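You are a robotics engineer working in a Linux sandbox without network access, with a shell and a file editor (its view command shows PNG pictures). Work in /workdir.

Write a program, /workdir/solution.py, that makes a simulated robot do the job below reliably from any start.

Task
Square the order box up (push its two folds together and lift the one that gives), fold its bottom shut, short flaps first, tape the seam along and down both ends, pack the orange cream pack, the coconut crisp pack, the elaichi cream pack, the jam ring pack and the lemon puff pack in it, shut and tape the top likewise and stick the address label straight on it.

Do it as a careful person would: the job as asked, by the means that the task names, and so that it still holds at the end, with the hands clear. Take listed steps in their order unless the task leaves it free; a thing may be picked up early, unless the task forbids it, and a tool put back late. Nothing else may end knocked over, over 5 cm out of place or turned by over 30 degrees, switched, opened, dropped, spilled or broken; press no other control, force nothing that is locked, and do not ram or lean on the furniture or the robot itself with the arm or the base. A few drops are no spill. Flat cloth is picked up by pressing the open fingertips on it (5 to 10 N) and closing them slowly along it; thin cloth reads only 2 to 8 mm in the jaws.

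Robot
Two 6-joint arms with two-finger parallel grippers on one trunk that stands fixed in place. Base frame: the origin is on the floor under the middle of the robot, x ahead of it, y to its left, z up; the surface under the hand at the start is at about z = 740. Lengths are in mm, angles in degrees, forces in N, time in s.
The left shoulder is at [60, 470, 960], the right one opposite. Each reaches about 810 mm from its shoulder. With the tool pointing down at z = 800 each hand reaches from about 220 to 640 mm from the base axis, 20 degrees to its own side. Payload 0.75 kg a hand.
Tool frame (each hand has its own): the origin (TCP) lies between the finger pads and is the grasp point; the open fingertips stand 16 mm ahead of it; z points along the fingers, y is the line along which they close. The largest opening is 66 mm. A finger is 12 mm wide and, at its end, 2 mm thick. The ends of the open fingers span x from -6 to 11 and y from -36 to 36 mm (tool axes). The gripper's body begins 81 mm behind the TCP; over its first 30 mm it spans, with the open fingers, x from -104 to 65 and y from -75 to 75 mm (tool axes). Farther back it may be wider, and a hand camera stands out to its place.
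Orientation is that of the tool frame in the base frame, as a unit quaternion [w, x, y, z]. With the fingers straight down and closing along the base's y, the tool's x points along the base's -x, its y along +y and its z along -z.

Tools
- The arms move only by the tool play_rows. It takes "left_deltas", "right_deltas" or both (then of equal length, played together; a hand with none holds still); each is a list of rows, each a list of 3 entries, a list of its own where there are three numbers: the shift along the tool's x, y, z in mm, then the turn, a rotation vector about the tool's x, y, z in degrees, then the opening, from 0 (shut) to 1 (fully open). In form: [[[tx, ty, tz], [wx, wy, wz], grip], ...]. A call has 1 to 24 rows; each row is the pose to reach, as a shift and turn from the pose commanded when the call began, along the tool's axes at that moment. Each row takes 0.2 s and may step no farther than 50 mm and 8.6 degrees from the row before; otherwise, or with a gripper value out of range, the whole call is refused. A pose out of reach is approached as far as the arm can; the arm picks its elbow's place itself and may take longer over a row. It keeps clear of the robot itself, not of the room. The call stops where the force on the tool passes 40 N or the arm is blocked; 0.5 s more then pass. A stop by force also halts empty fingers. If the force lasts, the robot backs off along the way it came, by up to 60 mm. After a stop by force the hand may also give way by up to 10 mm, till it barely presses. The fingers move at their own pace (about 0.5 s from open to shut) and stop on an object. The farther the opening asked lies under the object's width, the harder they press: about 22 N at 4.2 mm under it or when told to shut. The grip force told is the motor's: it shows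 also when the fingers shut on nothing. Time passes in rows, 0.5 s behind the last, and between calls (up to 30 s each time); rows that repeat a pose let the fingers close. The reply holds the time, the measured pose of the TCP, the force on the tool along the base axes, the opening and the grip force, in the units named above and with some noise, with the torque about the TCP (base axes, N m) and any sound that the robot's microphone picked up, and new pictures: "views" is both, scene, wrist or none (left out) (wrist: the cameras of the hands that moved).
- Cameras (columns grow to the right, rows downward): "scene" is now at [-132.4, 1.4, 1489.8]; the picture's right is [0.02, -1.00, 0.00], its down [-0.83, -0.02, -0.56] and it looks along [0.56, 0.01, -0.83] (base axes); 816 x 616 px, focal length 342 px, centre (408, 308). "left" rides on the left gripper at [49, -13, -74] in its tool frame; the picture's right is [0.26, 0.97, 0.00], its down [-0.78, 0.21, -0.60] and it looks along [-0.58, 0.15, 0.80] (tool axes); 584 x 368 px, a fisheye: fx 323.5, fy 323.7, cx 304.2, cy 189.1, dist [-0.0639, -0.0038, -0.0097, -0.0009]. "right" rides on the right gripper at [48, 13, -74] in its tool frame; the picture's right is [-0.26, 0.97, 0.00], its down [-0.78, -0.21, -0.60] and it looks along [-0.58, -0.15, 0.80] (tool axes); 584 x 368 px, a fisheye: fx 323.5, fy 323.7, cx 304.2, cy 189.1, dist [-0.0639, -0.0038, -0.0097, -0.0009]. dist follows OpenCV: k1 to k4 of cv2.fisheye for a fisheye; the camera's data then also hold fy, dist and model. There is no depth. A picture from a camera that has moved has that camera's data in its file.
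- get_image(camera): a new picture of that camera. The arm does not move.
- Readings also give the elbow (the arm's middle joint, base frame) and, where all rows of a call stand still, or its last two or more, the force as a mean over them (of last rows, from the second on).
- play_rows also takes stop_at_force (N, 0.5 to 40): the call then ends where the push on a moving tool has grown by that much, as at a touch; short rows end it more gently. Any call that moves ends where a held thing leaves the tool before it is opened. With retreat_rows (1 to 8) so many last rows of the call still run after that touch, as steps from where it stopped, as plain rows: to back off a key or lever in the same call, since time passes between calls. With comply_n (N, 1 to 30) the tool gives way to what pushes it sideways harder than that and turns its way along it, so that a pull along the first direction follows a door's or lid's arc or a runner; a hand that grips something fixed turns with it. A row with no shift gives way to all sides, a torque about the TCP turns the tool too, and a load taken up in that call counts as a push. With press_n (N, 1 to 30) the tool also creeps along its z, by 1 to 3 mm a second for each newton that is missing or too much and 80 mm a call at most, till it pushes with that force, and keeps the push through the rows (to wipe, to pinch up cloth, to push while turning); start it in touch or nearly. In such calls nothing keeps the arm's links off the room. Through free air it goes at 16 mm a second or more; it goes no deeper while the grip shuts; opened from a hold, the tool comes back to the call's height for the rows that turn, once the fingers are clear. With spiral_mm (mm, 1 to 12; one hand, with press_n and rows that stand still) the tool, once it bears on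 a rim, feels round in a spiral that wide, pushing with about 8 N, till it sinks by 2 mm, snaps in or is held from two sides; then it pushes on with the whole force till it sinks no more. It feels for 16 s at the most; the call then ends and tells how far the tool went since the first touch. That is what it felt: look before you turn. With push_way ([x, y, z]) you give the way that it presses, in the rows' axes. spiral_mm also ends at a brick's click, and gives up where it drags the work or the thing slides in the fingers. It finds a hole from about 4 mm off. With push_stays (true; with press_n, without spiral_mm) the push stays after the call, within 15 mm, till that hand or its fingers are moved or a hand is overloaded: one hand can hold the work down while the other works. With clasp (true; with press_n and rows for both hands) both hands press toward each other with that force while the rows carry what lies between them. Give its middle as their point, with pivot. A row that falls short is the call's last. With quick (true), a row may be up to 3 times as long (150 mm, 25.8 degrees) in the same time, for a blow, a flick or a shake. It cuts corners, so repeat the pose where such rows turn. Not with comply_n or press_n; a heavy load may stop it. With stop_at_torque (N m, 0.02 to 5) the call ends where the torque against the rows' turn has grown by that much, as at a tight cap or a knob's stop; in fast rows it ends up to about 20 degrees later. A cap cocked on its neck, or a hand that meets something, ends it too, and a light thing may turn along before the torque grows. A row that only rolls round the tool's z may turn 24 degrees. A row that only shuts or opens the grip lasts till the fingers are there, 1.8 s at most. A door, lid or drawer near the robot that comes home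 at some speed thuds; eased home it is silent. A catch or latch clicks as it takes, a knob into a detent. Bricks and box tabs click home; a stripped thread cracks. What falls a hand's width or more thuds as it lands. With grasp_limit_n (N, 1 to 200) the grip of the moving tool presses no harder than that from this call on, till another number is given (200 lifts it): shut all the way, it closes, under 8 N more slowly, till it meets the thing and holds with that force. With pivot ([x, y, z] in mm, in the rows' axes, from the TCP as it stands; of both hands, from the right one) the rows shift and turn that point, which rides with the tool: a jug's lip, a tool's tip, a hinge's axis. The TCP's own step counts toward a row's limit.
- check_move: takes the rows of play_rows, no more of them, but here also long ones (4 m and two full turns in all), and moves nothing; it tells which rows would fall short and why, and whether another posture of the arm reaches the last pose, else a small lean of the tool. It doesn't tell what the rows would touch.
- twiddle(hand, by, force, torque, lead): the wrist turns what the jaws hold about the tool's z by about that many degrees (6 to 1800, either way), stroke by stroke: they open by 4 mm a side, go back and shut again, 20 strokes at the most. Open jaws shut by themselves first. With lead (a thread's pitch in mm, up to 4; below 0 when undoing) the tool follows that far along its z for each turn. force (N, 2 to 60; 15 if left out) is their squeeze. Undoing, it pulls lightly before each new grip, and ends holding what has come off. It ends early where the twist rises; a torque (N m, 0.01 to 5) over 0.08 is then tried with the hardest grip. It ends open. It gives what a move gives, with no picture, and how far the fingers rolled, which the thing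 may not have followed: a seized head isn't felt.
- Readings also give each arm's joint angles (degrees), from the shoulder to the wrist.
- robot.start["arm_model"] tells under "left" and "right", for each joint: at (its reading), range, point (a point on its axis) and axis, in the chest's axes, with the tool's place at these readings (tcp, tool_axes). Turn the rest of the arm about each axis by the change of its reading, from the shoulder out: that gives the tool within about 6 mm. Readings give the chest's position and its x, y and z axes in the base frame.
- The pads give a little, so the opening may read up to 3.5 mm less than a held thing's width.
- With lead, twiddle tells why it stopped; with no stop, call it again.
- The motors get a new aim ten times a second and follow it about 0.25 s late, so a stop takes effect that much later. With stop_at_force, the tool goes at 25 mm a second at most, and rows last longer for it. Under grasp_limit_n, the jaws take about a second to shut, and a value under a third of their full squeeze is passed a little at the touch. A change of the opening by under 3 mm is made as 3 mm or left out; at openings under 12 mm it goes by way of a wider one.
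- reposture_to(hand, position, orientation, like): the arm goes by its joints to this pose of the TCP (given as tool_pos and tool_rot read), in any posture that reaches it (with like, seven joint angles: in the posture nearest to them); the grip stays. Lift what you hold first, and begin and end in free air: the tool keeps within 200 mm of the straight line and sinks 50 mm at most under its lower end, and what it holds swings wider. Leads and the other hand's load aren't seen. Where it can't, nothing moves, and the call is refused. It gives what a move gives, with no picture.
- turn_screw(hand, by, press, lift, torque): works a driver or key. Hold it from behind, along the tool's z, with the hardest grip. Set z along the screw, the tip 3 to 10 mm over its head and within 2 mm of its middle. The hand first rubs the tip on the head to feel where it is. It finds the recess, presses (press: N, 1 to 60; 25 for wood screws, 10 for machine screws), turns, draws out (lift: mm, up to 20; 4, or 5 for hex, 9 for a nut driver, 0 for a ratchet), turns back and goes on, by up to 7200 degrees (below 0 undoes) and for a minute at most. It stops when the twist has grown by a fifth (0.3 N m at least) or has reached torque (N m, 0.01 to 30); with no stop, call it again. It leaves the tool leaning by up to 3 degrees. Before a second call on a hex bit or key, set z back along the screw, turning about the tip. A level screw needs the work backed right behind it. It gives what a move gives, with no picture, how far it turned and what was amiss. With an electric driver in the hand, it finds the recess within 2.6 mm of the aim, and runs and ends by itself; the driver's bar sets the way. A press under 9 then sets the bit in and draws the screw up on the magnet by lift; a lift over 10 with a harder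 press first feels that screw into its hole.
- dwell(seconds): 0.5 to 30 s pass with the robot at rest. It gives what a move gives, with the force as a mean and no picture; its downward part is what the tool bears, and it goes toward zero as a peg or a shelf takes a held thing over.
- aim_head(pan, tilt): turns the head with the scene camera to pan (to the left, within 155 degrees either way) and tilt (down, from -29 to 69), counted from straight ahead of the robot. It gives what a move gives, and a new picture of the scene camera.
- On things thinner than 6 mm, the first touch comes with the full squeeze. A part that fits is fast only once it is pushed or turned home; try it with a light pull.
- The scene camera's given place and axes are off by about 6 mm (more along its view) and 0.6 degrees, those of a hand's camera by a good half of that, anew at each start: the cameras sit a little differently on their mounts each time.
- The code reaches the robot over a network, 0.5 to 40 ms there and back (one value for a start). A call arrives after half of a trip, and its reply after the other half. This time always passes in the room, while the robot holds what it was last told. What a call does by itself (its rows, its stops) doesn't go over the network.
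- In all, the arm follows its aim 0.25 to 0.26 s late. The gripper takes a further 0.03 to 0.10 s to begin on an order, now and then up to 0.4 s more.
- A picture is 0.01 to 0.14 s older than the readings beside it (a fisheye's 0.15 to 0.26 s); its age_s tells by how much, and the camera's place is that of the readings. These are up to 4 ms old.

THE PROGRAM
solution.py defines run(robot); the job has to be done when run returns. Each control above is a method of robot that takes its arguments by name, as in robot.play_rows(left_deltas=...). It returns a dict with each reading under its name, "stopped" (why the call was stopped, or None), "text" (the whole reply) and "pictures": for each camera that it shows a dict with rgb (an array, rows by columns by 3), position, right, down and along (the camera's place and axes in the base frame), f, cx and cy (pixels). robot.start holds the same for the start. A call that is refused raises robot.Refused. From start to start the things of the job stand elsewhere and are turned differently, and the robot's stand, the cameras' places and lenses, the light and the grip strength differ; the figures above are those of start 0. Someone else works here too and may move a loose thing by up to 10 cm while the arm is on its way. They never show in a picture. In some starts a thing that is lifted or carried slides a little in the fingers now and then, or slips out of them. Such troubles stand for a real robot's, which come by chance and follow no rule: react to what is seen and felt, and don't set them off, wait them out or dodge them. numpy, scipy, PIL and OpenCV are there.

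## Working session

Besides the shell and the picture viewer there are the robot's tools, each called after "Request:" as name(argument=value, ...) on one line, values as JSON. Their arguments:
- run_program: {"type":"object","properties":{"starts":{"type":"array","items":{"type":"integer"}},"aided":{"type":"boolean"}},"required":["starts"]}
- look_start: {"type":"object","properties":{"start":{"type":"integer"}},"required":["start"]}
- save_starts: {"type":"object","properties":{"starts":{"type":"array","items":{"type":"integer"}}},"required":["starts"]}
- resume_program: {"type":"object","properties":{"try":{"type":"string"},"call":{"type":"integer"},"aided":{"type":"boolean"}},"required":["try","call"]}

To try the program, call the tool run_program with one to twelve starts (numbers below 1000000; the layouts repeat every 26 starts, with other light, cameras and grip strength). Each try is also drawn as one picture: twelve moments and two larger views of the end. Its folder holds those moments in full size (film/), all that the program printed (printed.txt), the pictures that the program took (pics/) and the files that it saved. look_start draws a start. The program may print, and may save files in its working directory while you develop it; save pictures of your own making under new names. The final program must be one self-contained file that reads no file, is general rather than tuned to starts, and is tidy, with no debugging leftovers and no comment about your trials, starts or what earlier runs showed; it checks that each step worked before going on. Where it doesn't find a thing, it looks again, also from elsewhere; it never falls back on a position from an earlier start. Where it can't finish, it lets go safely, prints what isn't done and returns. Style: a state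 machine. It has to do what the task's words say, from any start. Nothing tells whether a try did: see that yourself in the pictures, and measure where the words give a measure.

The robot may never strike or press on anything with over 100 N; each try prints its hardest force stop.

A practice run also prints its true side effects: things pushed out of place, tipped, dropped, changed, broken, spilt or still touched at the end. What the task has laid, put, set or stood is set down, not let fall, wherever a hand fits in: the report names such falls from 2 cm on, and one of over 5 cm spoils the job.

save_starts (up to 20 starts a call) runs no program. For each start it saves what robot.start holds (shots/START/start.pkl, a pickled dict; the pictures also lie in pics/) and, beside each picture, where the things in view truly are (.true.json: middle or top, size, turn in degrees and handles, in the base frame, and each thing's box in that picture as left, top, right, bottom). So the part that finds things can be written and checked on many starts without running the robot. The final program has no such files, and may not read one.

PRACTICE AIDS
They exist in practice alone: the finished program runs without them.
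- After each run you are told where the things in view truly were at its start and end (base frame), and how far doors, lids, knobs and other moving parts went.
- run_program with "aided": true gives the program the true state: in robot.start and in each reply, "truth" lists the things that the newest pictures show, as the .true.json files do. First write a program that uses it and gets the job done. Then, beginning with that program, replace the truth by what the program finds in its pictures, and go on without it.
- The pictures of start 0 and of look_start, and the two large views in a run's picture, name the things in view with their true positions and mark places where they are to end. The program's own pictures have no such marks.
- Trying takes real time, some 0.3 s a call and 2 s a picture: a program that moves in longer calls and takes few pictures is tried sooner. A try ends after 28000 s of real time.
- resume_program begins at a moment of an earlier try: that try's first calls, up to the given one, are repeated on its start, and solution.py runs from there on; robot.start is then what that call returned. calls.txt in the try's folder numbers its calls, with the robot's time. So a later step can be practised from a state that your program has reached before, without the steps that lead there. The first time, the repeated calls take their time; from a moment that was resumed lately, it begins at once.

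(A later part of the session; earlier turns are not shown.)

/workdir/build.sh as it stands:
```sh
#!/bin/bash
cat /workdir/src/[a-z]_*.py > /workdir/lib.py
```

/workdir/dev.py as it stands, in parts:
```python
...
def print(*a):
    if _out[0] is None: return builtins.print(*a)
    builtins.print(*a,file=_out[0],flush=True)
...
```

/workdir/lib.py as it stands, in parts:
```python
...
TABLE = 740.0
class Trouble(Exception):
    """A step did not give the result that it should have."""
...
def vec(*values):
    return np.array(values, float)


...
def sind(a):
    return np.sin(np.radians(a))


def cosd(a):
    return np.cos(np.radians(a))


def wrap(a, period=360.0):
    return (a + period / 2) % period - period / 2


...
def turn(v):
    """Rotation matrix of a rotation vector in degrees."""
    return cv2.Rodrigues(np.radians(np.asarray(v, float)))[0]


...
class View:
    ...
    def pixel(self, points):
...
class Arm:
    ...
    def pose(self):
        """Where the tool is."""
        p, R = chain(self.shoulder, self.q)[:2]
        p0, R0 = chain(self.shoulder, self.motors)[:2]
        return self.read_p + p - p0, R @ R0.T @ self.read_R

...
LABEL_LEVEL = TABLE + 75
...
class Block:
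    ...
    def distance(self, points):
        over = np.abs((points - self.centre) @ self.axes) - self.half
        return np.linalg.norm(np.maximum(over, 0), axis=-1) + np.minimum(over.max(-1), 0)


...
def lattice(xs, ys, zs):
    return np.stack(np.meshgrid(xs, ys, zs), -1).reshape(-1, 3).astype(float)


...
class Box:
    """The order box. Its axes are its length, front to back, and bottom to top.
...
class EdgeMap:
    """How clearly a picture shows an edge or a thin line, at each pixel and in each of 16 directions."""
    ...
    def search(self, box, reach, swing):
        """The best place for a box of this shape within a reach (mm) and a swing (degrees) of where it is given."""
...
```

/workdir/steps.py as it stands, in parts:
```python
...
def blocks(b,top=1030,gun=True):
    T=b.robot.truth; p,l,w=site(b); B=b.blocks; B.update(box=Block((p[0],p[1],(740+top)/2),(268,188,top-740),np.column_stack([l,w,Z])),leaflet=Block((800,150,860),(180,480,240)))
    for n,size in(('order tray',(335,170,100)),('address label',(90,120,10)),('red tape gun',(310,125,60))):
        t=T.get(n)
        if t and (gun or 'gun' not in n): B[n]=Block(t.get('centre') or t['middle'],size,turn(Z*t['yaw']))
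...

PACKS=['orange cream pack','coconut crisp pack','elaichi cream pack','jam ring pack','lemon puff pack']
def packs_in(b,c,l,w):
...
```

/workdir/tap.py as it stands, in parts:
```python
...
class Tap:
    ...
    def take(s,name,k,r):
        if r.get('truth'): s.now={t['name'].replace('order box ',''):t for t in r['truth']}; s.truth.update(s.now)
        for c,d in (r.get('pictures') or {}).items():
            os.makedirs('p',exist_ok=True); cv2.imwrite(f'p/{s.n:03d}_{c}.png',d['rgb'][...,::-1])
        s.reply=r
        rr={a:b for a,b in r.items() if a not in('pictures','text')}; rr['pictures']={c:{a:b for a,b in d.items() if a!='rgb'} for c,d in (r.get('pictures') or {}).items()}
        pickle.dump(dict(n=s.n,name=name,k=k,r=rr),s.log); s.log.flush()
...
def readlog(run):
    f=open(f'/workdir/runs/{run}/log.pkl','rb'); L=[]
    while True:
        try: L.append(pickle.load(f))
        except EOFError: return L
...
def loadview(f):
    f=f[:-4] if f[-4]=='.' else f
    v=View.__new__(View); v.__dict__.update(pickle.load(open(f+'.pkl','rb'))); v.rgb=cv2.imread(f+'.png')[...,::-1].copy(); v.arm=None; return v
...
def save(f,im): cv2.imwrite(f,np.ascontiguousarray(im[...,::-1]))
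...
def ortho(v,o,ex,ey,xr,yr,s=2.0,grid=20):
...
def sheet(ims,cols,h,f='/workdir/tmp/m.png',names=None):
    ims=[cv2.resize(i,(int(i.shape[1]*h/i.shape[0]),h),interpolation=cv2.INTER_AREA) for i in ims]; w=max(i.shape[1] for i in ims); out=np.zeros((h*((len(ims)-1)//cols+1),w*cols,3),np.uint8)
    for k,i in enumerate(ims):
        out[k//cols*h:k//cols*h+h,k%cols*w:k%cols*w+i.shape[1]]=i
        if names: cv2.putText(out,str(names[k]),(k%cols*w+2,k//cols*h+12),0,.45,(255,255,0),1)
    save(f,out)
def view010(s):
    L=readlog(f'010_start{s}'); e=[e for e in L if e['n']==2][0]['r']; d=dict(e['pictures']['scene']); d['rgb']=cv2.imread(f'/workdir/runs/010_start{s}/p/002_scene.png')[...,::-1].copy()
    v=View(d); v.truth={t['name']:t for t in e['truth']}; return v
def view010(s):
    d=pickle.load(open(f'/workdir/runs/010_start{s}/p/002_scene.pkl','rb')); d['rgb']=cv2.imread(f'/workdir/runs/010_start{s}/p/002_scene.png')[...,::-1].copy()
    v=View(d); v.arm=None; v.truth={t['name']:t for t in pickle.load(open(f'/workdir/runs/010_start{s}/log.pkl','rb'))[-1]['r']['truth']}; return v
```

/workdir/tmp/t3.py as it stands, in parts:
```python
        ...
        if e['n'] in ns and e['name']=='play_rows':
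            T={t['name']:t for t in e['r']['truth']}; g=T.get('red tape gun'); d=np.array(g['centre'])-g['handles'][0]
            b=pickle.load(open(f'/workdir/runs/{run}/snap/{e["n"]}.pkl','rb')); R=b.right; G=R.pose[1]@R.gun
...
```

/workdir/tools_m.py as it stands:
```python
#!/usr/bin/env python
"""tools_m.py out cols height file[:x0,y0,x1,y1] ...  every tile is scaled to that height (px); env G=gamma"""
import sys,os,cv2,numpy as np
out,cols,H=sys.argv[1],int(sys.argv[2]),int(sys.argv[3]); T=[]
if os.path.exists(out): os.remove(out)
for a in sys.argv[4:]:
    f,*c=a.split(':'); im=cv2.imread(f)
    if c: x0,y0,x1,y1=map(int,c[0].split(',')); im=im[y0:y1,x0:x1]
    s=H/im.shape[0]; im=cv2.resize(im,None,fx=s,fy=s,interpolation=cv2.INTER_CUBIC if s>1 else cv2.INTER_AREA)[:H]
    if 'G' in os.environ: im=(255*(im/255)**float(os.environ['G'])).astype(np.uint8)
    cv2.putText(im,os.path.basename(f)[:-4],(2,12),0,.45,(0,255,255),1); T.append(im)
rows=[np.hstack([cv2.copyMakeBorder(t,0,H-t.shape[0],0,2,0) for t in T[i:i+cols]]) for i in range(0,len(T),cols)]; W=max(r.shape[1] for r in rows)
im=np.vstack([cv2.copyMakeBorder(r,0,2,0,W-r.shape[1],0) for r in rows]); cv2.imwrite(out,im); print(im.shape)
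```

```bash
cd /workdir
cat > tmp/v4.py <<'E'
import sys,glob,time; sys.path.insert(0,'/workdir')
from tap import *
ims=[];N=[]
for s in(1,2,5,27):
    got=[]
    for f in glob.glob(f'/workdir/runs/014_start{s}/p/*_[lr]*.pkl'):
        v=loadview(f); T=v.truth
        for name,t in(('pack',vec(460,380,780)),('gun',vec(440,-280,770))):
            u=v.pixel(t); got.append((name,np.linalg.norm(u-(292,120))+(np.linalg.norm(t-v.p))*.5+1e4*((t-v.p)@v.R[:,2]<0),f))
    for name in('pack','gun'):
        f=min(g for g in got if g[0]==name)[2]; ims.append(loadview(f).rgb); N.append(f[14:])
for s in(1,3,9):
    v=view010(s); ims.append(ortho(v,vec(0,0,780),-Y,-X,(-550,-250),(-700,-280),1.5,0)); N.append(s)
v=loadview('/workdir/runs/058_start1/p/425_left'); ims.append(v.rgb); N.append('')
sheet(ims,4,320,names=N)
E
python tmp/v4.py; ls runs/060_start1/p runs/061_start1/p runs/046_start1/p| tr '\n' ' '
```

```text
runs/046_start1/p: 173_right.png 178_scene.pkl 178_scene.png 189_scene.pkl 189_scene.png 191_right.pkl 191_right.png 193_left.pkl 193_left.png  runs/060_start1/p: 324_scene.png 326_scene.pkl 326_scene.png 338_left.pkl 338_left.png 353_left.pkl 353_left.png 368_left.pkl 368_left.png 384_left.pkl 384_left.png 399_left.pkl 399_left.png 405_scene.pkl 405_scene.png 420_scene.pkl 420_scene.png 444_scene.pkl 444_scene.png 458_scene.pkl 458_scene.png 471_scene.pkl 471_scene.png 476_scene.pkl 476_scene.png 483_scene.pkl 483_scene.png  runs/061_start1/p: 405_scene.png 419_scene.pkl 419_scene.png 444_scene.pkl 444_scene.png 458_scene.pkl 458_scene.png 471_scene.pkl 471_scene.png 476_scene.pkl 476_scene.png 483_scene.pkl 483_scene.png 495_right.pkl 495_right.png 497_scene.pkl 497_scene.png 
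```

View /workdir/tmp/m.png

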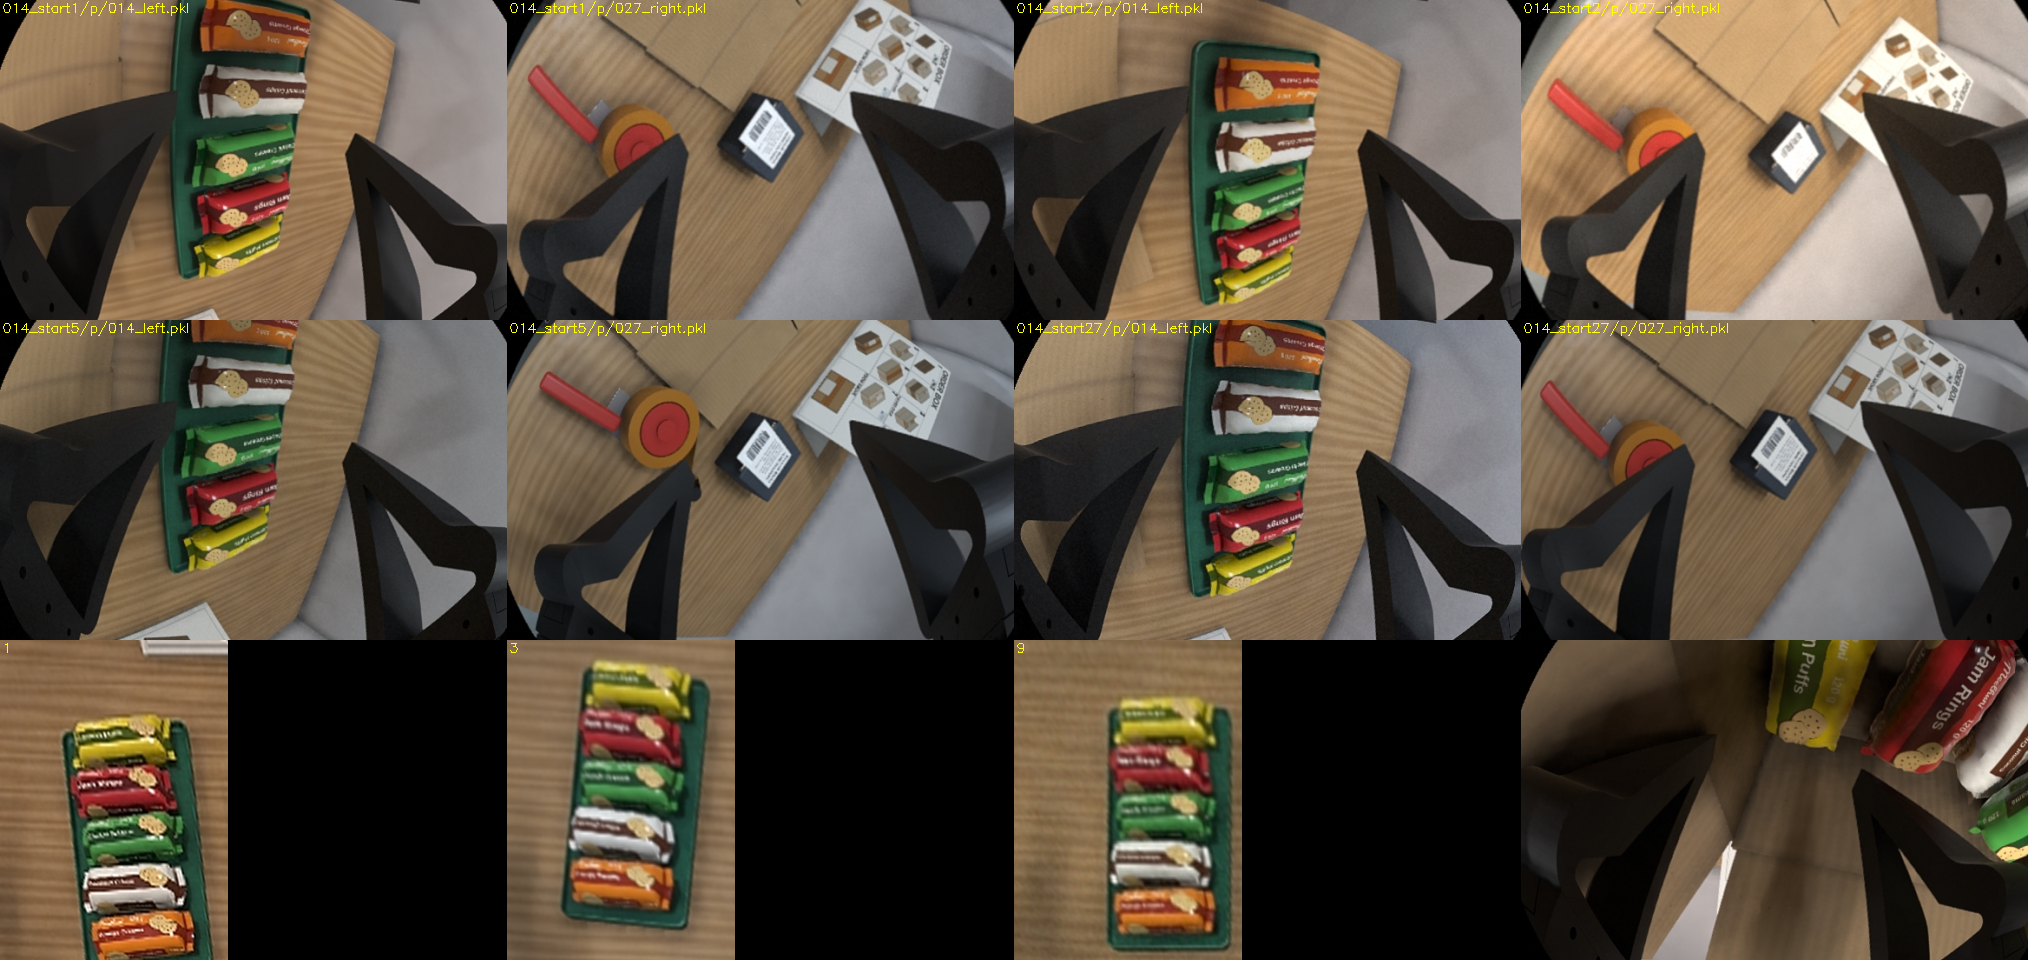

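```bash
cd /workdir; ls runs/0[4-6]*/p/*right.pkl | sed 's/runs\///; s/_start1\/p\//:/; s/_right.pkl//' | tr '\n' ' '; ./tools_m.py tmp/m.png 3 400 runs/061_start1/p/495_right.png runs/046_start1/p/191_right.png runs/061_start1/p/497_scene.png:500,130,800,350 runs/046_start1/p/178_scene.png:330,130,630,350  runs/064_start1/p/535_scene.png:330,150,630,370 runs/051_start1/p/216_scene.png:330,130,630,350
```

```text
045:173 046:191 048:215 053:180 053:194 053:254 054:190 054:247 061:495 062:513 062:568 065:568 065:577 065:580 065:583 065:594 065:599 067:608 067:611 067:614 067:617 067:620 067:623 067:626 067:641 067:644 067:647 (804, 1821, 3)
```

View /workdir/tmp/m.png

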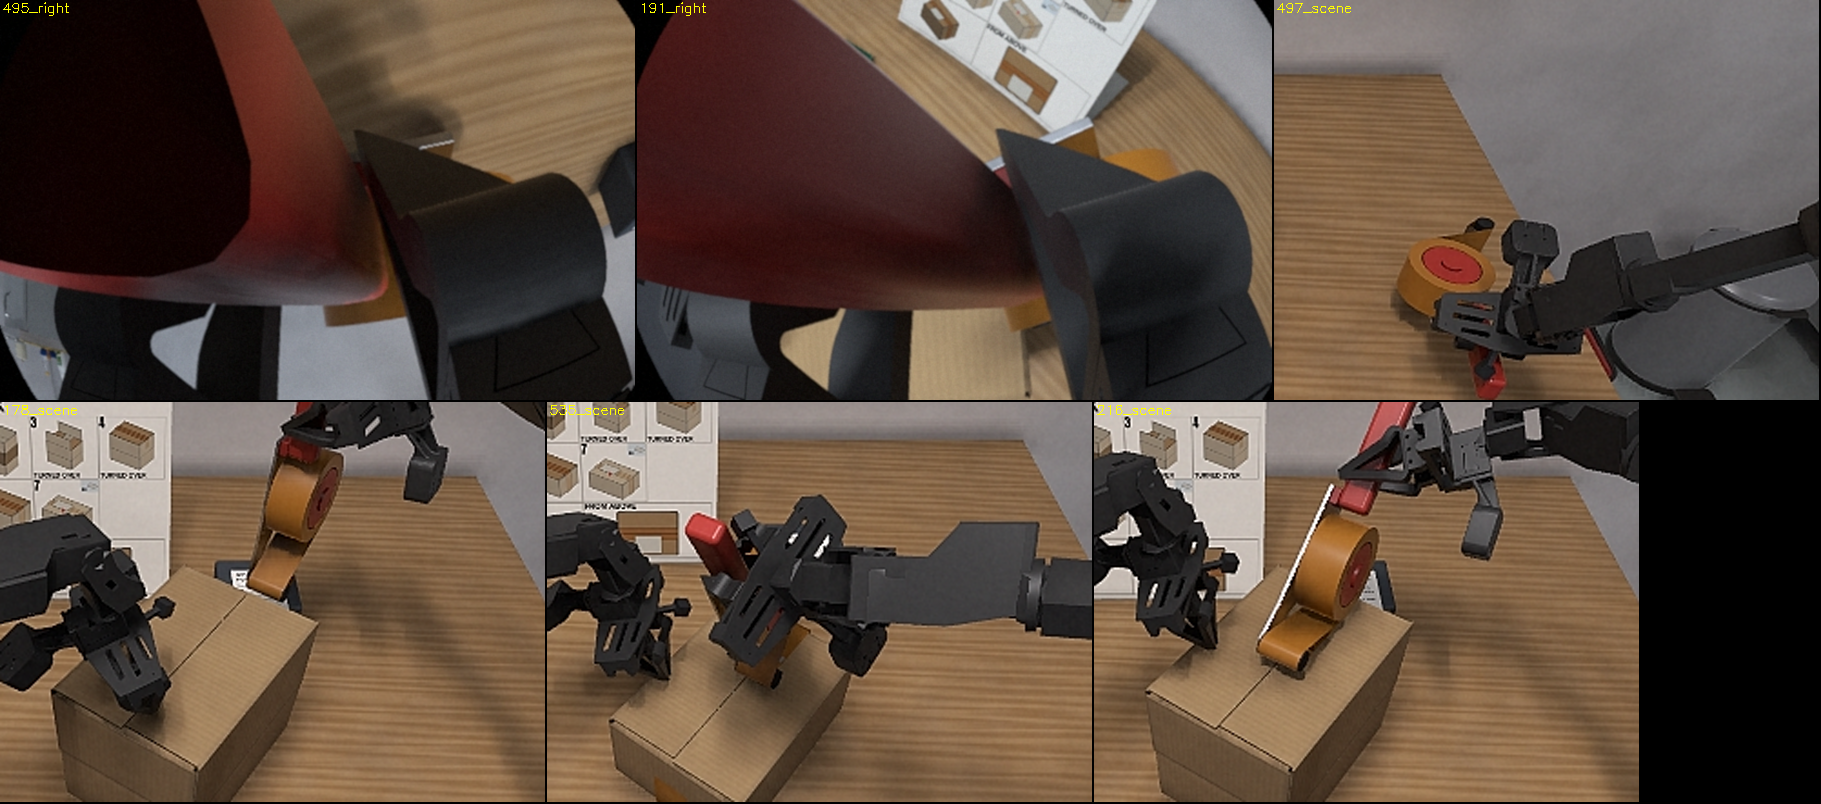

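```bash
cd /workdir; cat > tmp/v5.py <<'E'
import sys,glob,time; sys.path.insert(0,'/workdir')
from tap import *
np.set_printoptions(precision=2)
def wood(v):
    P=lattice(np.arange(280,900,8),np.arange(-550,600,8),[740]); u=np.rint(v.pixel(P)).astype(int); h,w=v.rgb.shape[:2]
    ok=(u>=0).all(1)&(u<(w,h)).all(1)&((P-v.p)@v.R[:,2]>.6*np.linalg.norm(P-v.p,axis=1)); px=np.log(v.rgb[u[ok,1],u[ok,0]]+1.)
    a=px[:,0]-px[:,2]; g=px[:,0]-px[:,1]; k=(a>.3)&(px[:,0]>3.8)&(px[:,0]<5.5)&(g>0.05)&(g<.5)
    return vec(np.median(a[k]),np.median(g[k]),np.median(px[k,0]))
for s in(1,2,5,27):
    for c in('left','right','scene'):
        W=np.array([wood(loadview(f)) for f in sorted(glob.glob(f'/workdir/runs/014_start{s}/p/*_{c}.pkl'))]); print(s,c,W.mean(0),W.std(0))
def stats(v,P,W):
    u=np.rint(v.pixel(P)).astype(int); h,w=v.rgb.shape[:2]; ok=(u>=0).all(1)&(u<(w,h)).all(1)
    px=v.rgb[u[ok,1],u[ok,0]]*np.exp(vec(0,W[1]-.28,W[0]-.68)+5-W[2]); hsv=cv2.cvtColor(px[None].astype(np.float32),cv2.COLOR_RGB2HSV)[0]; hsv[:,0]=wrap(hsv[:,0]); return hsv
img=np.zeros((900,1800,3),np.uint8); C={'orange':(255,128,0),'coconut':(255,255,255),'elaichi':(0,255,0),'jam':(255,0,0),'lemon':(255,255,0),'tray':(0,160,255),'handle':(255,0,255),'roll':(0,255,255),'wood':(120,120,120),'label':(120,120,255)}
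for s in(0,1,2,3,4,6,7,8,9,10,11,12):
    v=view010(s); W=wood(v); print(s,W,end=' '); T=v.truth
    if 'order box' not in T: continue
    b=EdgeMap(v).search(Box(440,130,90,shear=2),152,30); d=vec(b.x,b.y,742)-T['order box']['centre']
    def at(n,xs,ys,z): t=T[n]; return lattice(xs,ys,[z])@turn(Z*t['yaw']).T+t['centre']+d
    S={n.split()[0]:at(n,np.arange(-45,46,6),np.arange(-18,19,5),8) for n in T if n.endswith('pack')}
    S['tray']=at('order tray',[-80,80],np.arange(-150,150,8),3); S['wood']=lattice(np.arange(300,800,30),np.arange(-560,-460,20),[740]); S['label']=at('address label',np.arange(-30,31,6),np.arange(-45,46,9),0)
    if 'red tape gun' in T:
        S['handle']=at('red tape gun',np.arange(-140,-45,4),[-21,-17,-13],5); S['roll']=np.array([at('red tape gun',[34+45*cosd(a)],[7.5+45*sind(a)],22)[0] for a in range(0,360,6)])
    for n,P in S.items():
        for h,sa,va in stats(v,P,W):
            x=int((h+40)*4); cv2.circle(img,(x,int(890-sa*880)),1,C[n],-1); cv2.circle(img,(900+int(sa*880),int(890-va*2.6)),1,C[n],-1)
for h in range(-40,181,10): cv2.putText(img,str(h),((h+40)*4-8,898),0,.35,(255,255,255))
for k in range(11): cv2.putText(img,str(k/10),(0,int(890-k*88)),0,.4,(255,255,255)); cv2.putText(img,str(k/10),(895+k*88,898),0,.4,(255,255,255)); cv2.putText(img,str(k*30),(900,int(890-k*78)),0,.4,(255,255,255))
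save('/workdir/tmp/m.png',img)
E
python tmp/v5.py
```

```text
1 left [0.57 0.24 5.06] [0.01 0.   0.04]
1 right [0.47 0.18 5.01] [0.01 0.01 0.05]
1 scene [0.61 0.26 4.96] [0. 0. 0.]
2 left [0.56 0.22 5.17] [0.01 0.   0.06]
2 right [0.6  0.23 5.28] [0.02 0.01 0.05]
2 scene [0.54 0.21 5.14] [0. 0. 0.]
5 left [0.51 0.19 4.87] [0.01 0.   0.04]
5 right [0.44 0.16 4.92] [0.01 0.01 0.06]
5 scene [0.44 0.15 4.86] [0. 0. 0.]
27 left [0.45 0.18 4.96] [0.01 0.   0.05]
27 right [0.49 0.19 4.84] [0.02 0.01 0.04]
27 scene [0.5  0.2  4.97] [0. 0. 0.]
0 [0.52 0.21 5.05] 1 [0.6  0.26 4.96] 2 [0.54 0.21 5.14] 3 [0.47 0.2  4.93] 4 [0.39 0.12 5.09] 6 [0.58 0.22 5.16] 7 [0.53 0.19 4.9 ] 8 [0.53 0.19 4.9 ] 9 [0.55 0.21 4.9 ] 10 [0.46 0.16 5.07] 11 [0.56 0.19 5.11] 12 [0.53 0.22 5.01] 
```

View /workdir/tmp/m.png

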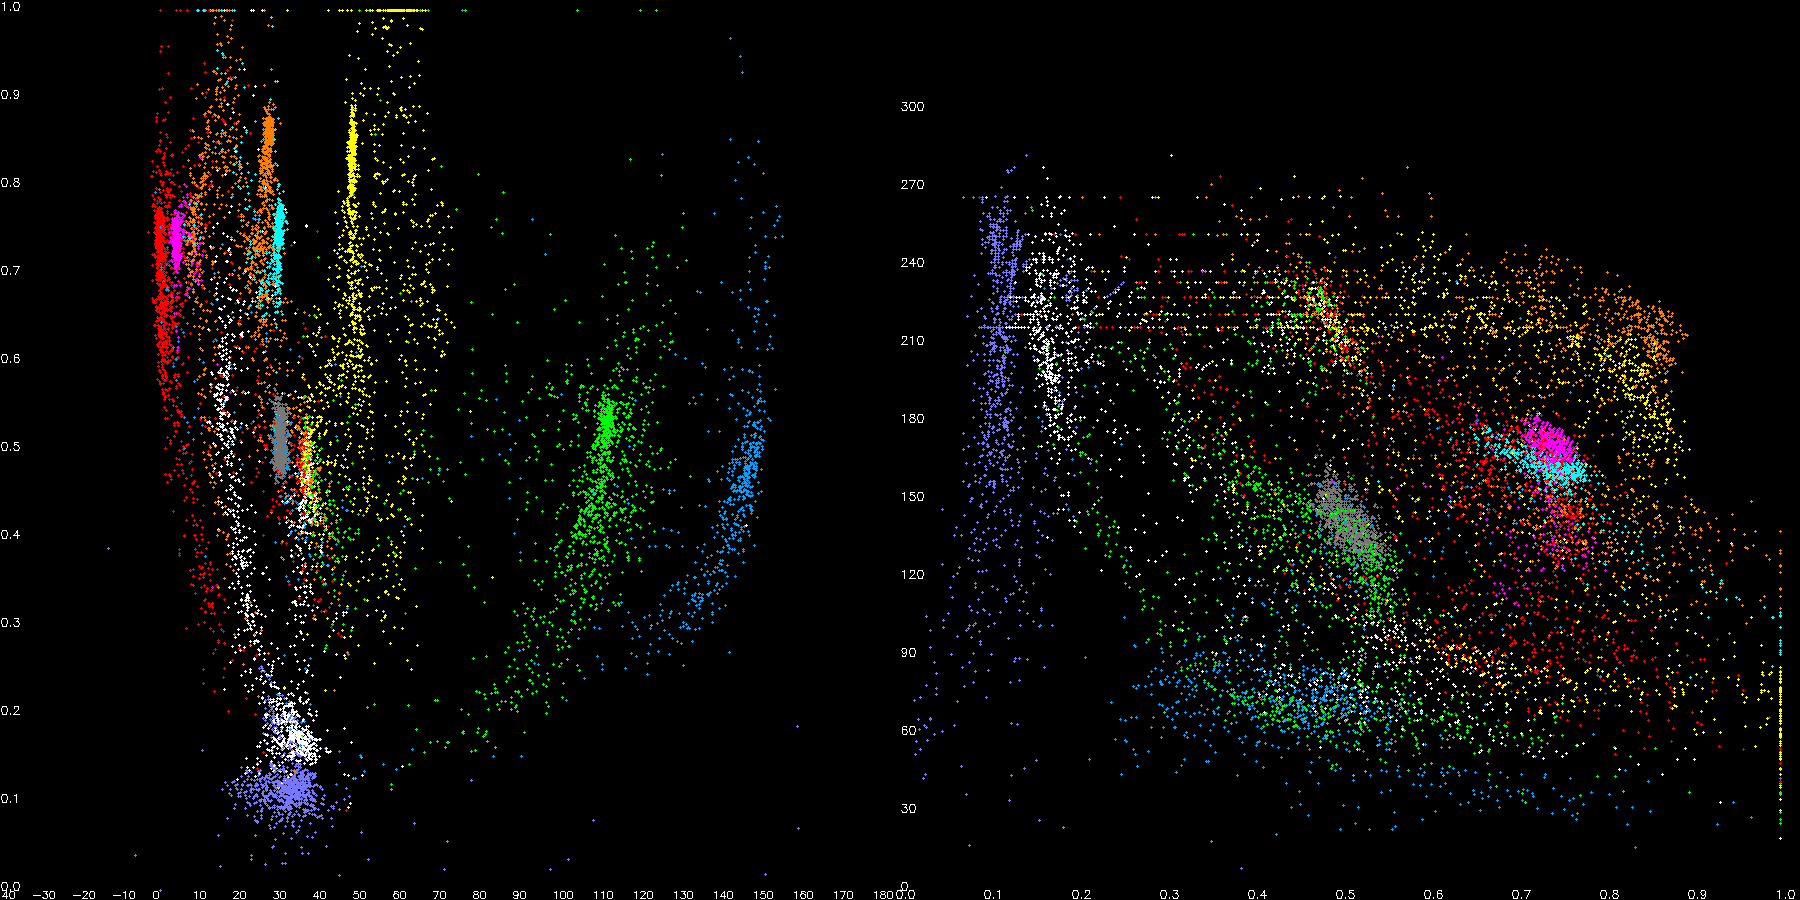

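```bash
cd /workdir; cat > src/f_things.py <<'E'


# --------------------------------------------------- seeing the other things

WOOD = vec(150, 119, 85)
# Hue from and to, saturation from and to, and brightness from and to, once the wood looks like WOOD.
COLOURS = {'red': (-20, 9, 0.5, 1, 35, 999), 'tape': (18, 40, 0.58, 1, 45, 999), 'orange': (4, 34, 0.68, 1, 70, 999),
           'yellow': (43, 85, 0.5, 1, 45, 999), 'green': (95, 140, 0.35, 1, 60, 999), 'tray': (140, 175, 0.3, 1, 25, 130),
           'white': (-180, 180, 0, 0.22, 135, 999), 'robot': (-180, 180, 0, 0.35, 0, 85)}
PACKS = {'orange cream pack': 'orange', 'coconut crisp pack': 'white', 'elaichi cream pack': 'green',
         'jam ring pack': 'red', 'lemon puff pack': 'yellow'}


def circle(radius, count=16):
    angles = np.arange(count) * 360 / count
    return radius * np.column_stack([cosd(angles), sind(angles), 0 * angles])


def cylinder(centre, radius, low, high):
    return np.vstack([circle(radius) + (*centre, z) for z in (low, high)])


# Shapes are lists of a colour and the corners of a convex part. The gun's x runs from its handle to its roll.
PACK_SHAPE = np.vstack([cylinder((0, 0), 23, -52, 52)[:, ::-1], lattice((-67, 67), (-23, 23), [0])])
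LABEL_SHAPE = [('white', lattice((-57, 57), (-38, 38), [0]))]
ROLL, ROLLER = vec(34, 7.5, 0), vec(141.5, -50.5, 0)
GUN_SHAPE = [('tape', cylinder(ROLL[:2], 55, -22, 26)), ('red', cylinder(ROLL[:2], 37, 26, 27)),
             ('red', lattice((-153, -33), (-28, -7), (-16, 20)))]
GUN_LEVEL, PACK_LEVEL = TABLE + 28, TABLE + 24


@dataclass(frozen=True)
class Place:
    p: np.ndarray
    yaw: float

    @property
    def axes(self):
        return turn(Z * self.yaw)


def white_balance(views):
    """The gains that give the table's wood its usual colour in one camera's pictures."""
    spots, logs = lattice(range(280, 900, 8), range(-550, 600, 8), [TABLE]), []
    for view in views:
        pixels = np.rint(view.pixel(spots)).astype(int)
        ahead = (spots - view.p) @ view.R[:, 2] > 0.6 * np.linalg.norm(spots - view.p, axis=1)
        columns, rows = pixels[ahead & (pixels >= 0).all(1) & (pixels < view.rgb.shape[1::-1]).all(1)].T
        logs.append(np.log(view.rgb[rows, columns] + 1.0))
    red, green, blue = np.vstack(logs).T
    wood = (red - blue > 0.25) & (np.abs(red - green - 0.27) < 0.23) & (np.abs(red - 4.65) < 0.85)
    if wood.sum() < 200:
        raise Trouble('a camera does not show the table')
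    return WOOD / np.exp(np.median(red[wood]) - vec(0, np.median((red - green)[wood]), np.median((red - blue)[wood])))


def coloured(view, colour):
    """1 where a picture has this colour and 0 elsewhere."""
    hsv = cv2.cvtColor(cv2.GaussianBlur((view.rgb * view.gains).astype(np.float32), (0, 0), 0.6), cv2.COLOR_RGB2HSV)
    hsv[..., 0] = wrap(hsv[..., 0])
    limits = np.reshape(COLOURS[colour], (3, 2))
    return ((hsv >= limits[:, 0]) & (hsv <= limits[:, 1])).all(2).astype(np.float32)


def sample(view, image, points):
    """A picture's values at a grid of points of the room."""
    pixels = view.pixel(points).astype(np.float32)
    return cv2.remap(image, pixels[..., 0], pixels[..., 1], cv2.INTER_LINEAR)


def level_grid(low, high, z, pitch):
    xs, ys = np.meshgrid(np.arange(low[0], high[0], pitch), np.arange(low[1], high[1], pitch), indexing='ij')
    return np.dstack([xs, ys, np.full(xs.shape, float(z))])


def best_bar(grid, mask, length, width, yaws=range(0, 180, 6)):
    """Where on a level grid a bar of this size holds most of a mask, with little of it round about."""
    pitch = grid[1, 0, 0] - grid[0, 0, 0]
    offsets = level_grid(*np.outer((-1, 1), (1, 1)) * (pitch * (int(length * 0.75 / pitch) + 5)) + [[0], [1]], 0, pitch)
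    found = []
    for yaw in yaws:
        over = (np.abs(offsets @ turn(Z * yaw))[..., :2] - (length / 2, width / 2)).max(2)
        inside, ring = over < 0, (over > 3) & (over < 18)
        response = cv2.filter2D(mask, -1, inside / inside.sum() - ring / ring.sum(), borderType=cv2.BORDER_CONSTANT)
        found.append((response.max(), yaw, response.argmax()))
    share, yaw, index = max(found)
    return Place(grid.reshape(-1, 3)[index], yaw), share


class Silhouette:
    """Rates how well a coloured shape covers its colours in a picture; the robot may hide parts of it."""

    def __init__(self, view, shape, p, R, miss=1.0):
        self.view, self.shape = view, shape
        pixels = view.pixel(p + np.vstack([points for _, points in shape]) @ R.T)
        size = np.linalg.norm(p - view.p) / view.focal[0]
        self.corner, self.zoom = pixels.min(0) - 45 / size, size * 1.2
        self.size = np.clip((np.ptp(pixels, axis=0) + 90 / size) * self.zoom, 8, 600).astype(int)
        self.crop = np.column_stack([np.eye(2), -self.corner]) * self.zoom
        seen = 1 - coloured(view, 'robot')
        gains = [coloured(view, colour) * (1 + miss) - miss * seen for colour, _ in shape]
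        self.gains = [cv2.warpAffine(gain, self.crop, self.size.tolist()) for gain in gains]

    def cover(self, p, R):
        """The summed agreement and the area of the shape at this pose."""
        parts = np.zeros(self.size[::-1], np.uint8)
        for i, (_, points) in enumerate(self.shape):
            pixels = (self.view.pixel(p + points @ R.T) - self.corner) * self.zoom
            cv2.fillConvexPoly(parts, cv2.convexHull(np.rint(pixels * 16).astype(np.int32)), i + 1, cv2.LINE_8, 4)
        return sum(gain[parts == i + 1].sum() for i, gain in enumerate(self.gains)), max(1, np.count_nonzero(parts))

    def fit(self, pose, steps):
        """The parameters of pose() that fit best, sought from zero on, and the share of the shape that agrees."""
        best, scale = np.zeros(len(steps)), 1.0
        score, area = self.cover(*pose(best))
        moves = np.array([move for move in np.ndindex((3,) * len(steps)) if 0 < np.count_nonzero(np.subtract(move, 1)) < 3])
        for _ in range(60):
            tries = best + (moves - 1) * steps * scale
            covers = [self.cover(*pose(values)) for values in tries]
            pick = max(range(len(tries)), key=lambda i: covers[i][0])
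            if covers[pick][0] > score:
                best, (score, area) = tries[pick], covers[pick]
            elif scale < 0.1:
                break
            else:
                scale /= 2
        return best, score / area


def fit_place(view, shape, place, miss=1.0):
    """Refines where a level thing lies; also gives the share of it that has the right colours."""
    found, share = Silhouette(view, shape, place.p, place.axes, miss).fit(
        lambda v: (place.p + place.axes @ (v[0], v[1], 0), turn(Z * (place.yaw + v[2]))), vec(6, 6, 4))
    return Place(place.p + place.axes @ (found[0], found[1], 0), place.yaw + found[2]), share


def find_label(view, low=(520, -330), high=(850, 0)):
    """The label on its feeder, or None."""
    grid = level_grid(low, high, LABEL_LEVEL, 2.0)
    place, share = best_bar(grid, sample(view, coloured(view, 'white'), grid), 114, 76, range(-45, 45, 5))
    return fit_place(view, LABEL_SHAPE, place, 0.3)[0] if share > 0.4 else None


def find_gun(view, low=(200, -720), high=(900, 300)):
    """The tape gun lying on the table with its roll up, or None."""
    grid = level_grid(low, high, GUN_LEVEL + 26, 3.0)
    radius = np.linalg.norm(level_grid((-57, -57), (58, 58), 0, 3.0), axis=2)
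    core, rim = (cv2.filter2D(sample(view, coloured(view, colour), grid), -1, spot / spot.sum())
                 for colour, spot in (('red', radius < 35), ('tape', np.abs(radius - 47) < 8)))
    if (core * rim).max() < 0.15:
        return None
    roll, red = grid.reshape(-1, 3)[(core * rim).argmax()] - Z * 26, coloured(view, 'red')
    handles = [roll + (lattice(range(-150, -35, 5), (-24, -17, -10), [0]) - ROLL) @ turn(Z * yaw).T
               for yaw in range(-180, 180, 3)]
    yaw = 3 * cv2.blur(sample(view, red, np.array(handles)).mean(1), (1, 5)).argmax() - 180
    place, share = fit_place(view, GUN_SHAPE, Place(roll - turn(Z * yaw) @ ROLL, yaw))
    return place if share > 0.3 else None


def find_pack(view, name, low, high, keep_off=()):
    """A pack lying on the tray or the table outside the given blocks, or None."""
    grid = level_grid(low, high, PACK_LEVEL, 3.0)
    mask = sample(view, coloured(view, PACKS[name]), grid)
    for block in keep_off:
        mask[block.distance(grid) < 20] = 0
    place, share = best_bar(grid, mask, 135, 52)
    return fit_place(view, [(PACKS[name], PACK_SHAPE)], place, 0.1)[0] if share > 0.2 else None
E
./build.sh
cat > tmp/v6.py <<'E'
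import sys,glob,time; sys.path.insert(0,'/workdir')
from tap import *
def over(v,shape,p,R,s=3,m=12):
    u=[v.pixel(p+P@R.T) for _,P in shape]; U=np.vstack(u); a=np.maximum(U.min(0).astype(int)-m,0); c=U.max(0).astype(int)+m
    im=cv2.resize(v.rgb[a[1]:c[1],a[0]:c[0]],None,fx=s,fy=s,interpolation=cv2.INTER_CUBIC)
    for x in u: cv2.polylines(im,[cv2.convexHull(np.rint((x-a+.5)*s-.5).astype(np.int32))],True,(0,255,255),1)
    return im
def err(pl,t,d=0,per=360,off=0):
    if pl is None: return 'NONE'
    e=(pl.p-np.array(t['centre'])-d)@pl.axes; return f'({e[0]:.1f} {e[1]:.1f} {wrap(pl.yaw-t["yaw"]-off,per):.1f})'
if __name__=='__main__':
  ims=[]
  for s in(0,1,2,3,4,6,7,8,10,11,12):
    v=view010(s); T=v.truth; v.gains=white_balance([v]); t0=time.time()
    b=EdgeMap(v).search(Box(440,130,90,shear=2),152,30); d=(vec(b.x,b.y,742)-T['order box']['centre'])
    g=find_gun(v); lb=find_label(v)
    print(s,'gun',err(g,T['red tape gun'],d) if 'red tape gun' in T else g,'label',err(lb,T['address label'],d,180,90),*[err(find_pack(v,n,(200,150),(750,650)),T[n],d,180) for n in PACKS],f'{time.time()-t0:.1f}')
  print(T['red tape gun'])
  for f in glob.glob('/workdir/runs/015_start1/p/0[5-9]*.pkl')+glob.glob('/workdir/runs/02[04]_start1/p/*.pkl'): print(f,list(loadview(f).truth)[:0],end=' ')
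E
python tmp/v6.py
```

```text
0 gun (0.7 -4.3 0.5) label (1.9 -3.2 0.0) (10.5 3.4 1.0) (10.5 -2.3 -0.2) (12.7 -2.5 1.0) (13.6 -4.5 0.2) (11.3 -8.3 -2.8) 2.7
1 gun (3.7 2.9 0.5) label (-0.9 1.6 0.2) (1.2 1.6 1.0) (-257.8 -311.4 7.0) (3.5 -3.6 -1.2) (5.3 -3.8 2.2) (3.8 -4.6 -0.8) 2.6
2 gun (7.5 13.6 0.2) label (-2.7 11.9 1.2) (-2.5 -0.5 0.0) (-62.9 -332.8 -6.0) (1.2 1.6 0.2) (1.3 3.4 0.5) (1.4 2.5 -2.5) 2.5
3 gun (-2.8 0.4 -1.0) label (-1.4 -5.2 1.0) (2.4 -5.1 0.0) (4.1 -9.1 -0.8) (4.3 -8.3 -1.0) (3.6 -10.6 1.0) (2.1 -11.8 -3.5) 2.6
4 gun (3.7 2.5 0.5) label (0.2 1.3 -0.2) (-0.4 -0.5 1.2) (1.0 -4.4 1.0) (1.1 -2.8 0.2) (3.1 -3.3 2.2) (0.8 -4.5 -1.0) 2.5
6 gun (5.0 2.1 0.5) label (0.5 1.6 0.0) (-3.9 0.3 0.2) (128.1 -319.7 -37.5) (-0.2 -0.6 1.5) (-0.8 -0.9 1.5) (-1.4 0.4 -0.5) 2.7
7 gun (-1.7 2.1 -0.5) label (-10.1 -2.8 -1.0) (-9.8 -5.6 -1.8) (219.3 -278.3 -48.8) (-9.8 -0.5 -2.0) (-9.0 -2.6 -2.2) (-12.4 -0.3 -3.0) 2.8
8 gun (7.2 2.0 -0.2) label (-1.5 0.8 0.5) (-12.8 4.7 1.8) (-80.7 -318.4 -7.0) (-11.0 4.9 0.0) (-9.1 7.2 -2.5) (-11.4 6.9 -3.0) 2.6
10 gun (4.2 2.0 1.2) label (-1.7 1.6 0.2) (2.1 -0.5 -0.2) (1.9 -3.9 0.0) (2.6 -1.6 0.5) (4.9 -2.8 1.0) (3.8 -4.1 -0.2) 2.7
11 gun (6.1 2.8 0.0) label (2.5 0.6 -0.2) (-3.1 0.9 2.8) (-13.1 -358.8 -10.0) (0.4 0.9 -0.2) (1.7 -2.1 1.0) (0.2 -4.4 -1.2) 2.5
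12 gun (7.2 -3.1 0.2) label (6.2 -3.4 -0.2) (3.0 2.4 -1.0) (4.2 -0.2 0.0) (4.8 -0.6 3.5) (6.1 -1.4 0.8) (4.4 -3.7 -1.2) 2.5
{'name': 'red tape gun', 'centre': [464.0, -318.0, 769.0], 'size': [307.0, 125.0, 58.0], 'yaw': -15.0, 'tilt': 0, 'foot_top_z': [740.0, 798.0], 'handles': [[369.0, -310.0, 769.0]]}
/workdir/runs/015_start1/p/054_right.pkl [] /workdir/runs/015_start1/p/051_right.pkl [] /workdir/runs/015_start1/p/057_scene.pkl [] /workdir/runs/020_start1/p/072_scene.pkl [] /workdir/runs/024_start1/p/076_scene.pkl [] 
```

```bash
cd /workdir; cat runs/015_start1/solution.py | head -30; python - <<'E'
from tap import *
for r in('054_start1','062_start1'):
    print(r,[(e['n'],e['r']['heard']) for e in readlog(r) if e['r'].get('heard')])
import glob,collections
S=collections.Counter()
for f in glob.glob('runs/0[2-6]*_start1/log.pkl'):
    for e in readlog(f.split('/')[1]):
        if e['r'].get('stopped'): S[e['r']['stopped'][:110]]+=1
print(S)
E
cut -c1-150 runs/054_start1/out.txt | grep roller
```

```text
import sys; sys.path.insert(0,'/workdir')
from tap import *
def run(robot):
    b=Body(Tap(robot)); b.call('aim_head',pan=0,tilt=52)
    for a in b.arms: b.swing(a,REST[a.name])
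    views=[b.look()]
    for a in b.arms:
        for i,q in enumerate(SURVEY[a.name]):
            b.swing(a,vec(*q)); views.append(b.look(a))
        b.swing(a,REST[a.name])
    t=time.time(); say(calibrate(b,views),time.time()-t)
    np.set_printoptions(precision=2)
    for a in b.arms: say('CAL',a.name,a.offset,a.mount[0],turn_of(a.mount[1]))
    say('CAL head',b.head_shift,turn_of(b.head_turn))
    b.look(); snap(b,b,'calibrated')
054_start1 [(184, 'rip'), (185, 'rip'), (192, 'rip'), (193, 'rip'), (194, 'rip'), (195, 'rip'), (209, 'rip'), (210, 'rip, rip'), (211, 'rip, rip'), (215, 'rip'), (216, 'rip'), (222, 'snap')]
062_start1 [(506, 'rip'), (507, 'snap, rip'), (508, 'rip'), (514, 'rip'), (531, 'snap, rip'), (533, 'snap'), (538, 'rip'), (539, 'rip, snap, rip'), (543, 'snap')]
Counter({'stopped in row 14 (right hand): the arm was blocked (hand on something outside); the commanded pose is now the': 2, 'stopped in row 4 (left hand): the held thing left the tool; the commanded pose is now the measured one': 1, 'stopped in row 4 (left hand): the force on the tool passed its limit at 40 N (the readings are from after the ': 1, 'stopped in row 8 (left hand): the force on the tool passed its limit at 40 N (the readings are from after the ': 1, 'stopped in row 6 (left hand): the force on the tool passed its limit at 40 N (the readings are from after the ': 1, 'stopped in row 5 (left hand): the force on the tool passed its limit at 43 N (the readings are from after the ': 1, 'stopped in row 4 (right hand): the arm was blocked (hand on something outside); the commanded pose is now the ': 1, 'stopped in row 10 (right hand): the arm was blocked (hand on something outside); the commanded pose is now the': 1, 'stopped in row 6 (left hand): the arm was blocked (hand on something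 outside); the commanded pose is now the m': 1, 'stopped in row 11 (left hand): the arm was blocked (hand on something outside); the commanded pose is now the ': 1, 'stopped in row 12 (left hand): the arm was blocked (hand on something outside); the commanded pose is now the ': 1, 'stopped in row 5 (right hand): the arm was blocked; the commanded pose is now the measured one': 1})
181 (-170, -50, -15) roller(-168 -2 -51) a-15 kin(-167 -2 -50) push(0 1 0)   
182 (-146, -50, -15, 3) roller(-145 1 -54) a-15 kin(-142 -1 -51) push(3 0 0)   
183 (-124, -50, -15, 8) roller(-146 -7 -64) a-7 kin(-116 -4 -50) push(8 1 0)   
184 (-124, -25, -15, 8) roller(-145 -8 -41) a-7 kin(-114 -3 -27) push(7 1 2)  rip 
185 (-124, 6, -15, 8) roller(-145 -9 -8) a-6 kin(-115 -4 6) push(6 0 2)  rip 
186 (-150, 6, -15) roller(-167 -7 -5) a-10 kin(-149 -4 6) push(0 0 0)   
187 (-150, 34, -10) roller(-169 -9 24) a-5 kin(-153 -2 33) push(0 -1 0)   
188 (-111, 34, -10) roller(-127 -9 21) a-6 kin(-112 -1 30) push(0 -2 1)   
191 (-111, 14, -10) roller(-122 -9 10) a-7 kin(-108 -5 19) push(0 -1 -3)   
192 (-111, 14, -10, 0, 7) roller(-118 -5 10) a-8 kin(-110 -4 16) push(0 0 -7)  rip 
193 (-80, 12, -10, 0, 7) roller(-80 4 11) a-12 kin(-87 1 10) push(0 -3 -8)  rip 
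194 (-45, 12, -10, 0, 7) roller(-45 2 11) a-12 kin(-52 1 10) push(0 -3 -8)  rip 
195 (-45, 12, -10) roller(-42 4 11) a-12 kin(-49 1 10) push(0 -2 0)  rip 
196 (-45, 36, -10) roller(-42 0 34) a-12 kin(-48 -2 34) push(0 1 1)   
207 (-50, 12, 24) roller(-43 -3 11) a22 kin(-50 -5 14) push(0 4 1)   
208 (-50, 12, 24, 0, 7) roller(-43 -4 10) a22 kin(-48 -5 13) push(0 3 -6)   
209 (30, 12, 26, 0, 7) roller(15 1 11) a29 kin(23 -2 9) push(1 3 -4)  rip 
210 (90, 12, 38, 0, 7) roller(80 1 10) a40 kin(87 1 7) push(1 1 -5)  rip, rip 
211 (124, 12, 48, 0, 7) roller(115 -1 10) a50 kin(124 1 4) push(1 0 -4)  rip, rip 
212 (128, 16, 52) roller(123 -2 17) a53 kin(130 -2 13) push(0 3 2)   
213 (165, 16, 62) roller(160 -8 18) a63 kin(166 -1 12) push(-1 3 1)   
214 (160, -8, 70) roller(155 -12 -6) a71 kin(160 0 -13) push(0 2 2)   
215 (146, -8, 70, -6) roller(147 9 -11) a69 kin(148 -1 -11) push(-7 1 1)  rip 
216 (146, -55, 70, -6) roller(150 36 -73) a64 kin(137 -2 -55) push(-5 3 1)  rip 
217 (144, -55, 45, -5) roller(153 27 -70) a39 kin(133 2 -56) push(-3 0 1)   
218 (144, -55, 30, -5) roller(167 21 -60) a23 kin(143 0 -51) push(-5 0 -1)   
219 (138, -55, 30, -7) roller(163 18 -57) a23 kin(140 0 -48) push(-8 -2 -4)   
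220 (138, -65, 22, -7) roller(168 14 -52) a16 kin(145 -4 -46) push(-9 -5 -12)   
221 (175, -60, 30) roller(197 17 -70) a23 kin(175 1 -61) push(0 1 1)   
222 (220, -50, 45) roller(239 20 -65) a38 kin(222 1 -53) push(-1 2 1)  snap 
223 (240, 0, 45) roller(264 21 -20) a37 kin(245 3 -8) push(0 1 3)   
224 (200, 50, 45) roller(224 23 29) a37 kin(206 4 41) push(0 0 3)   
```

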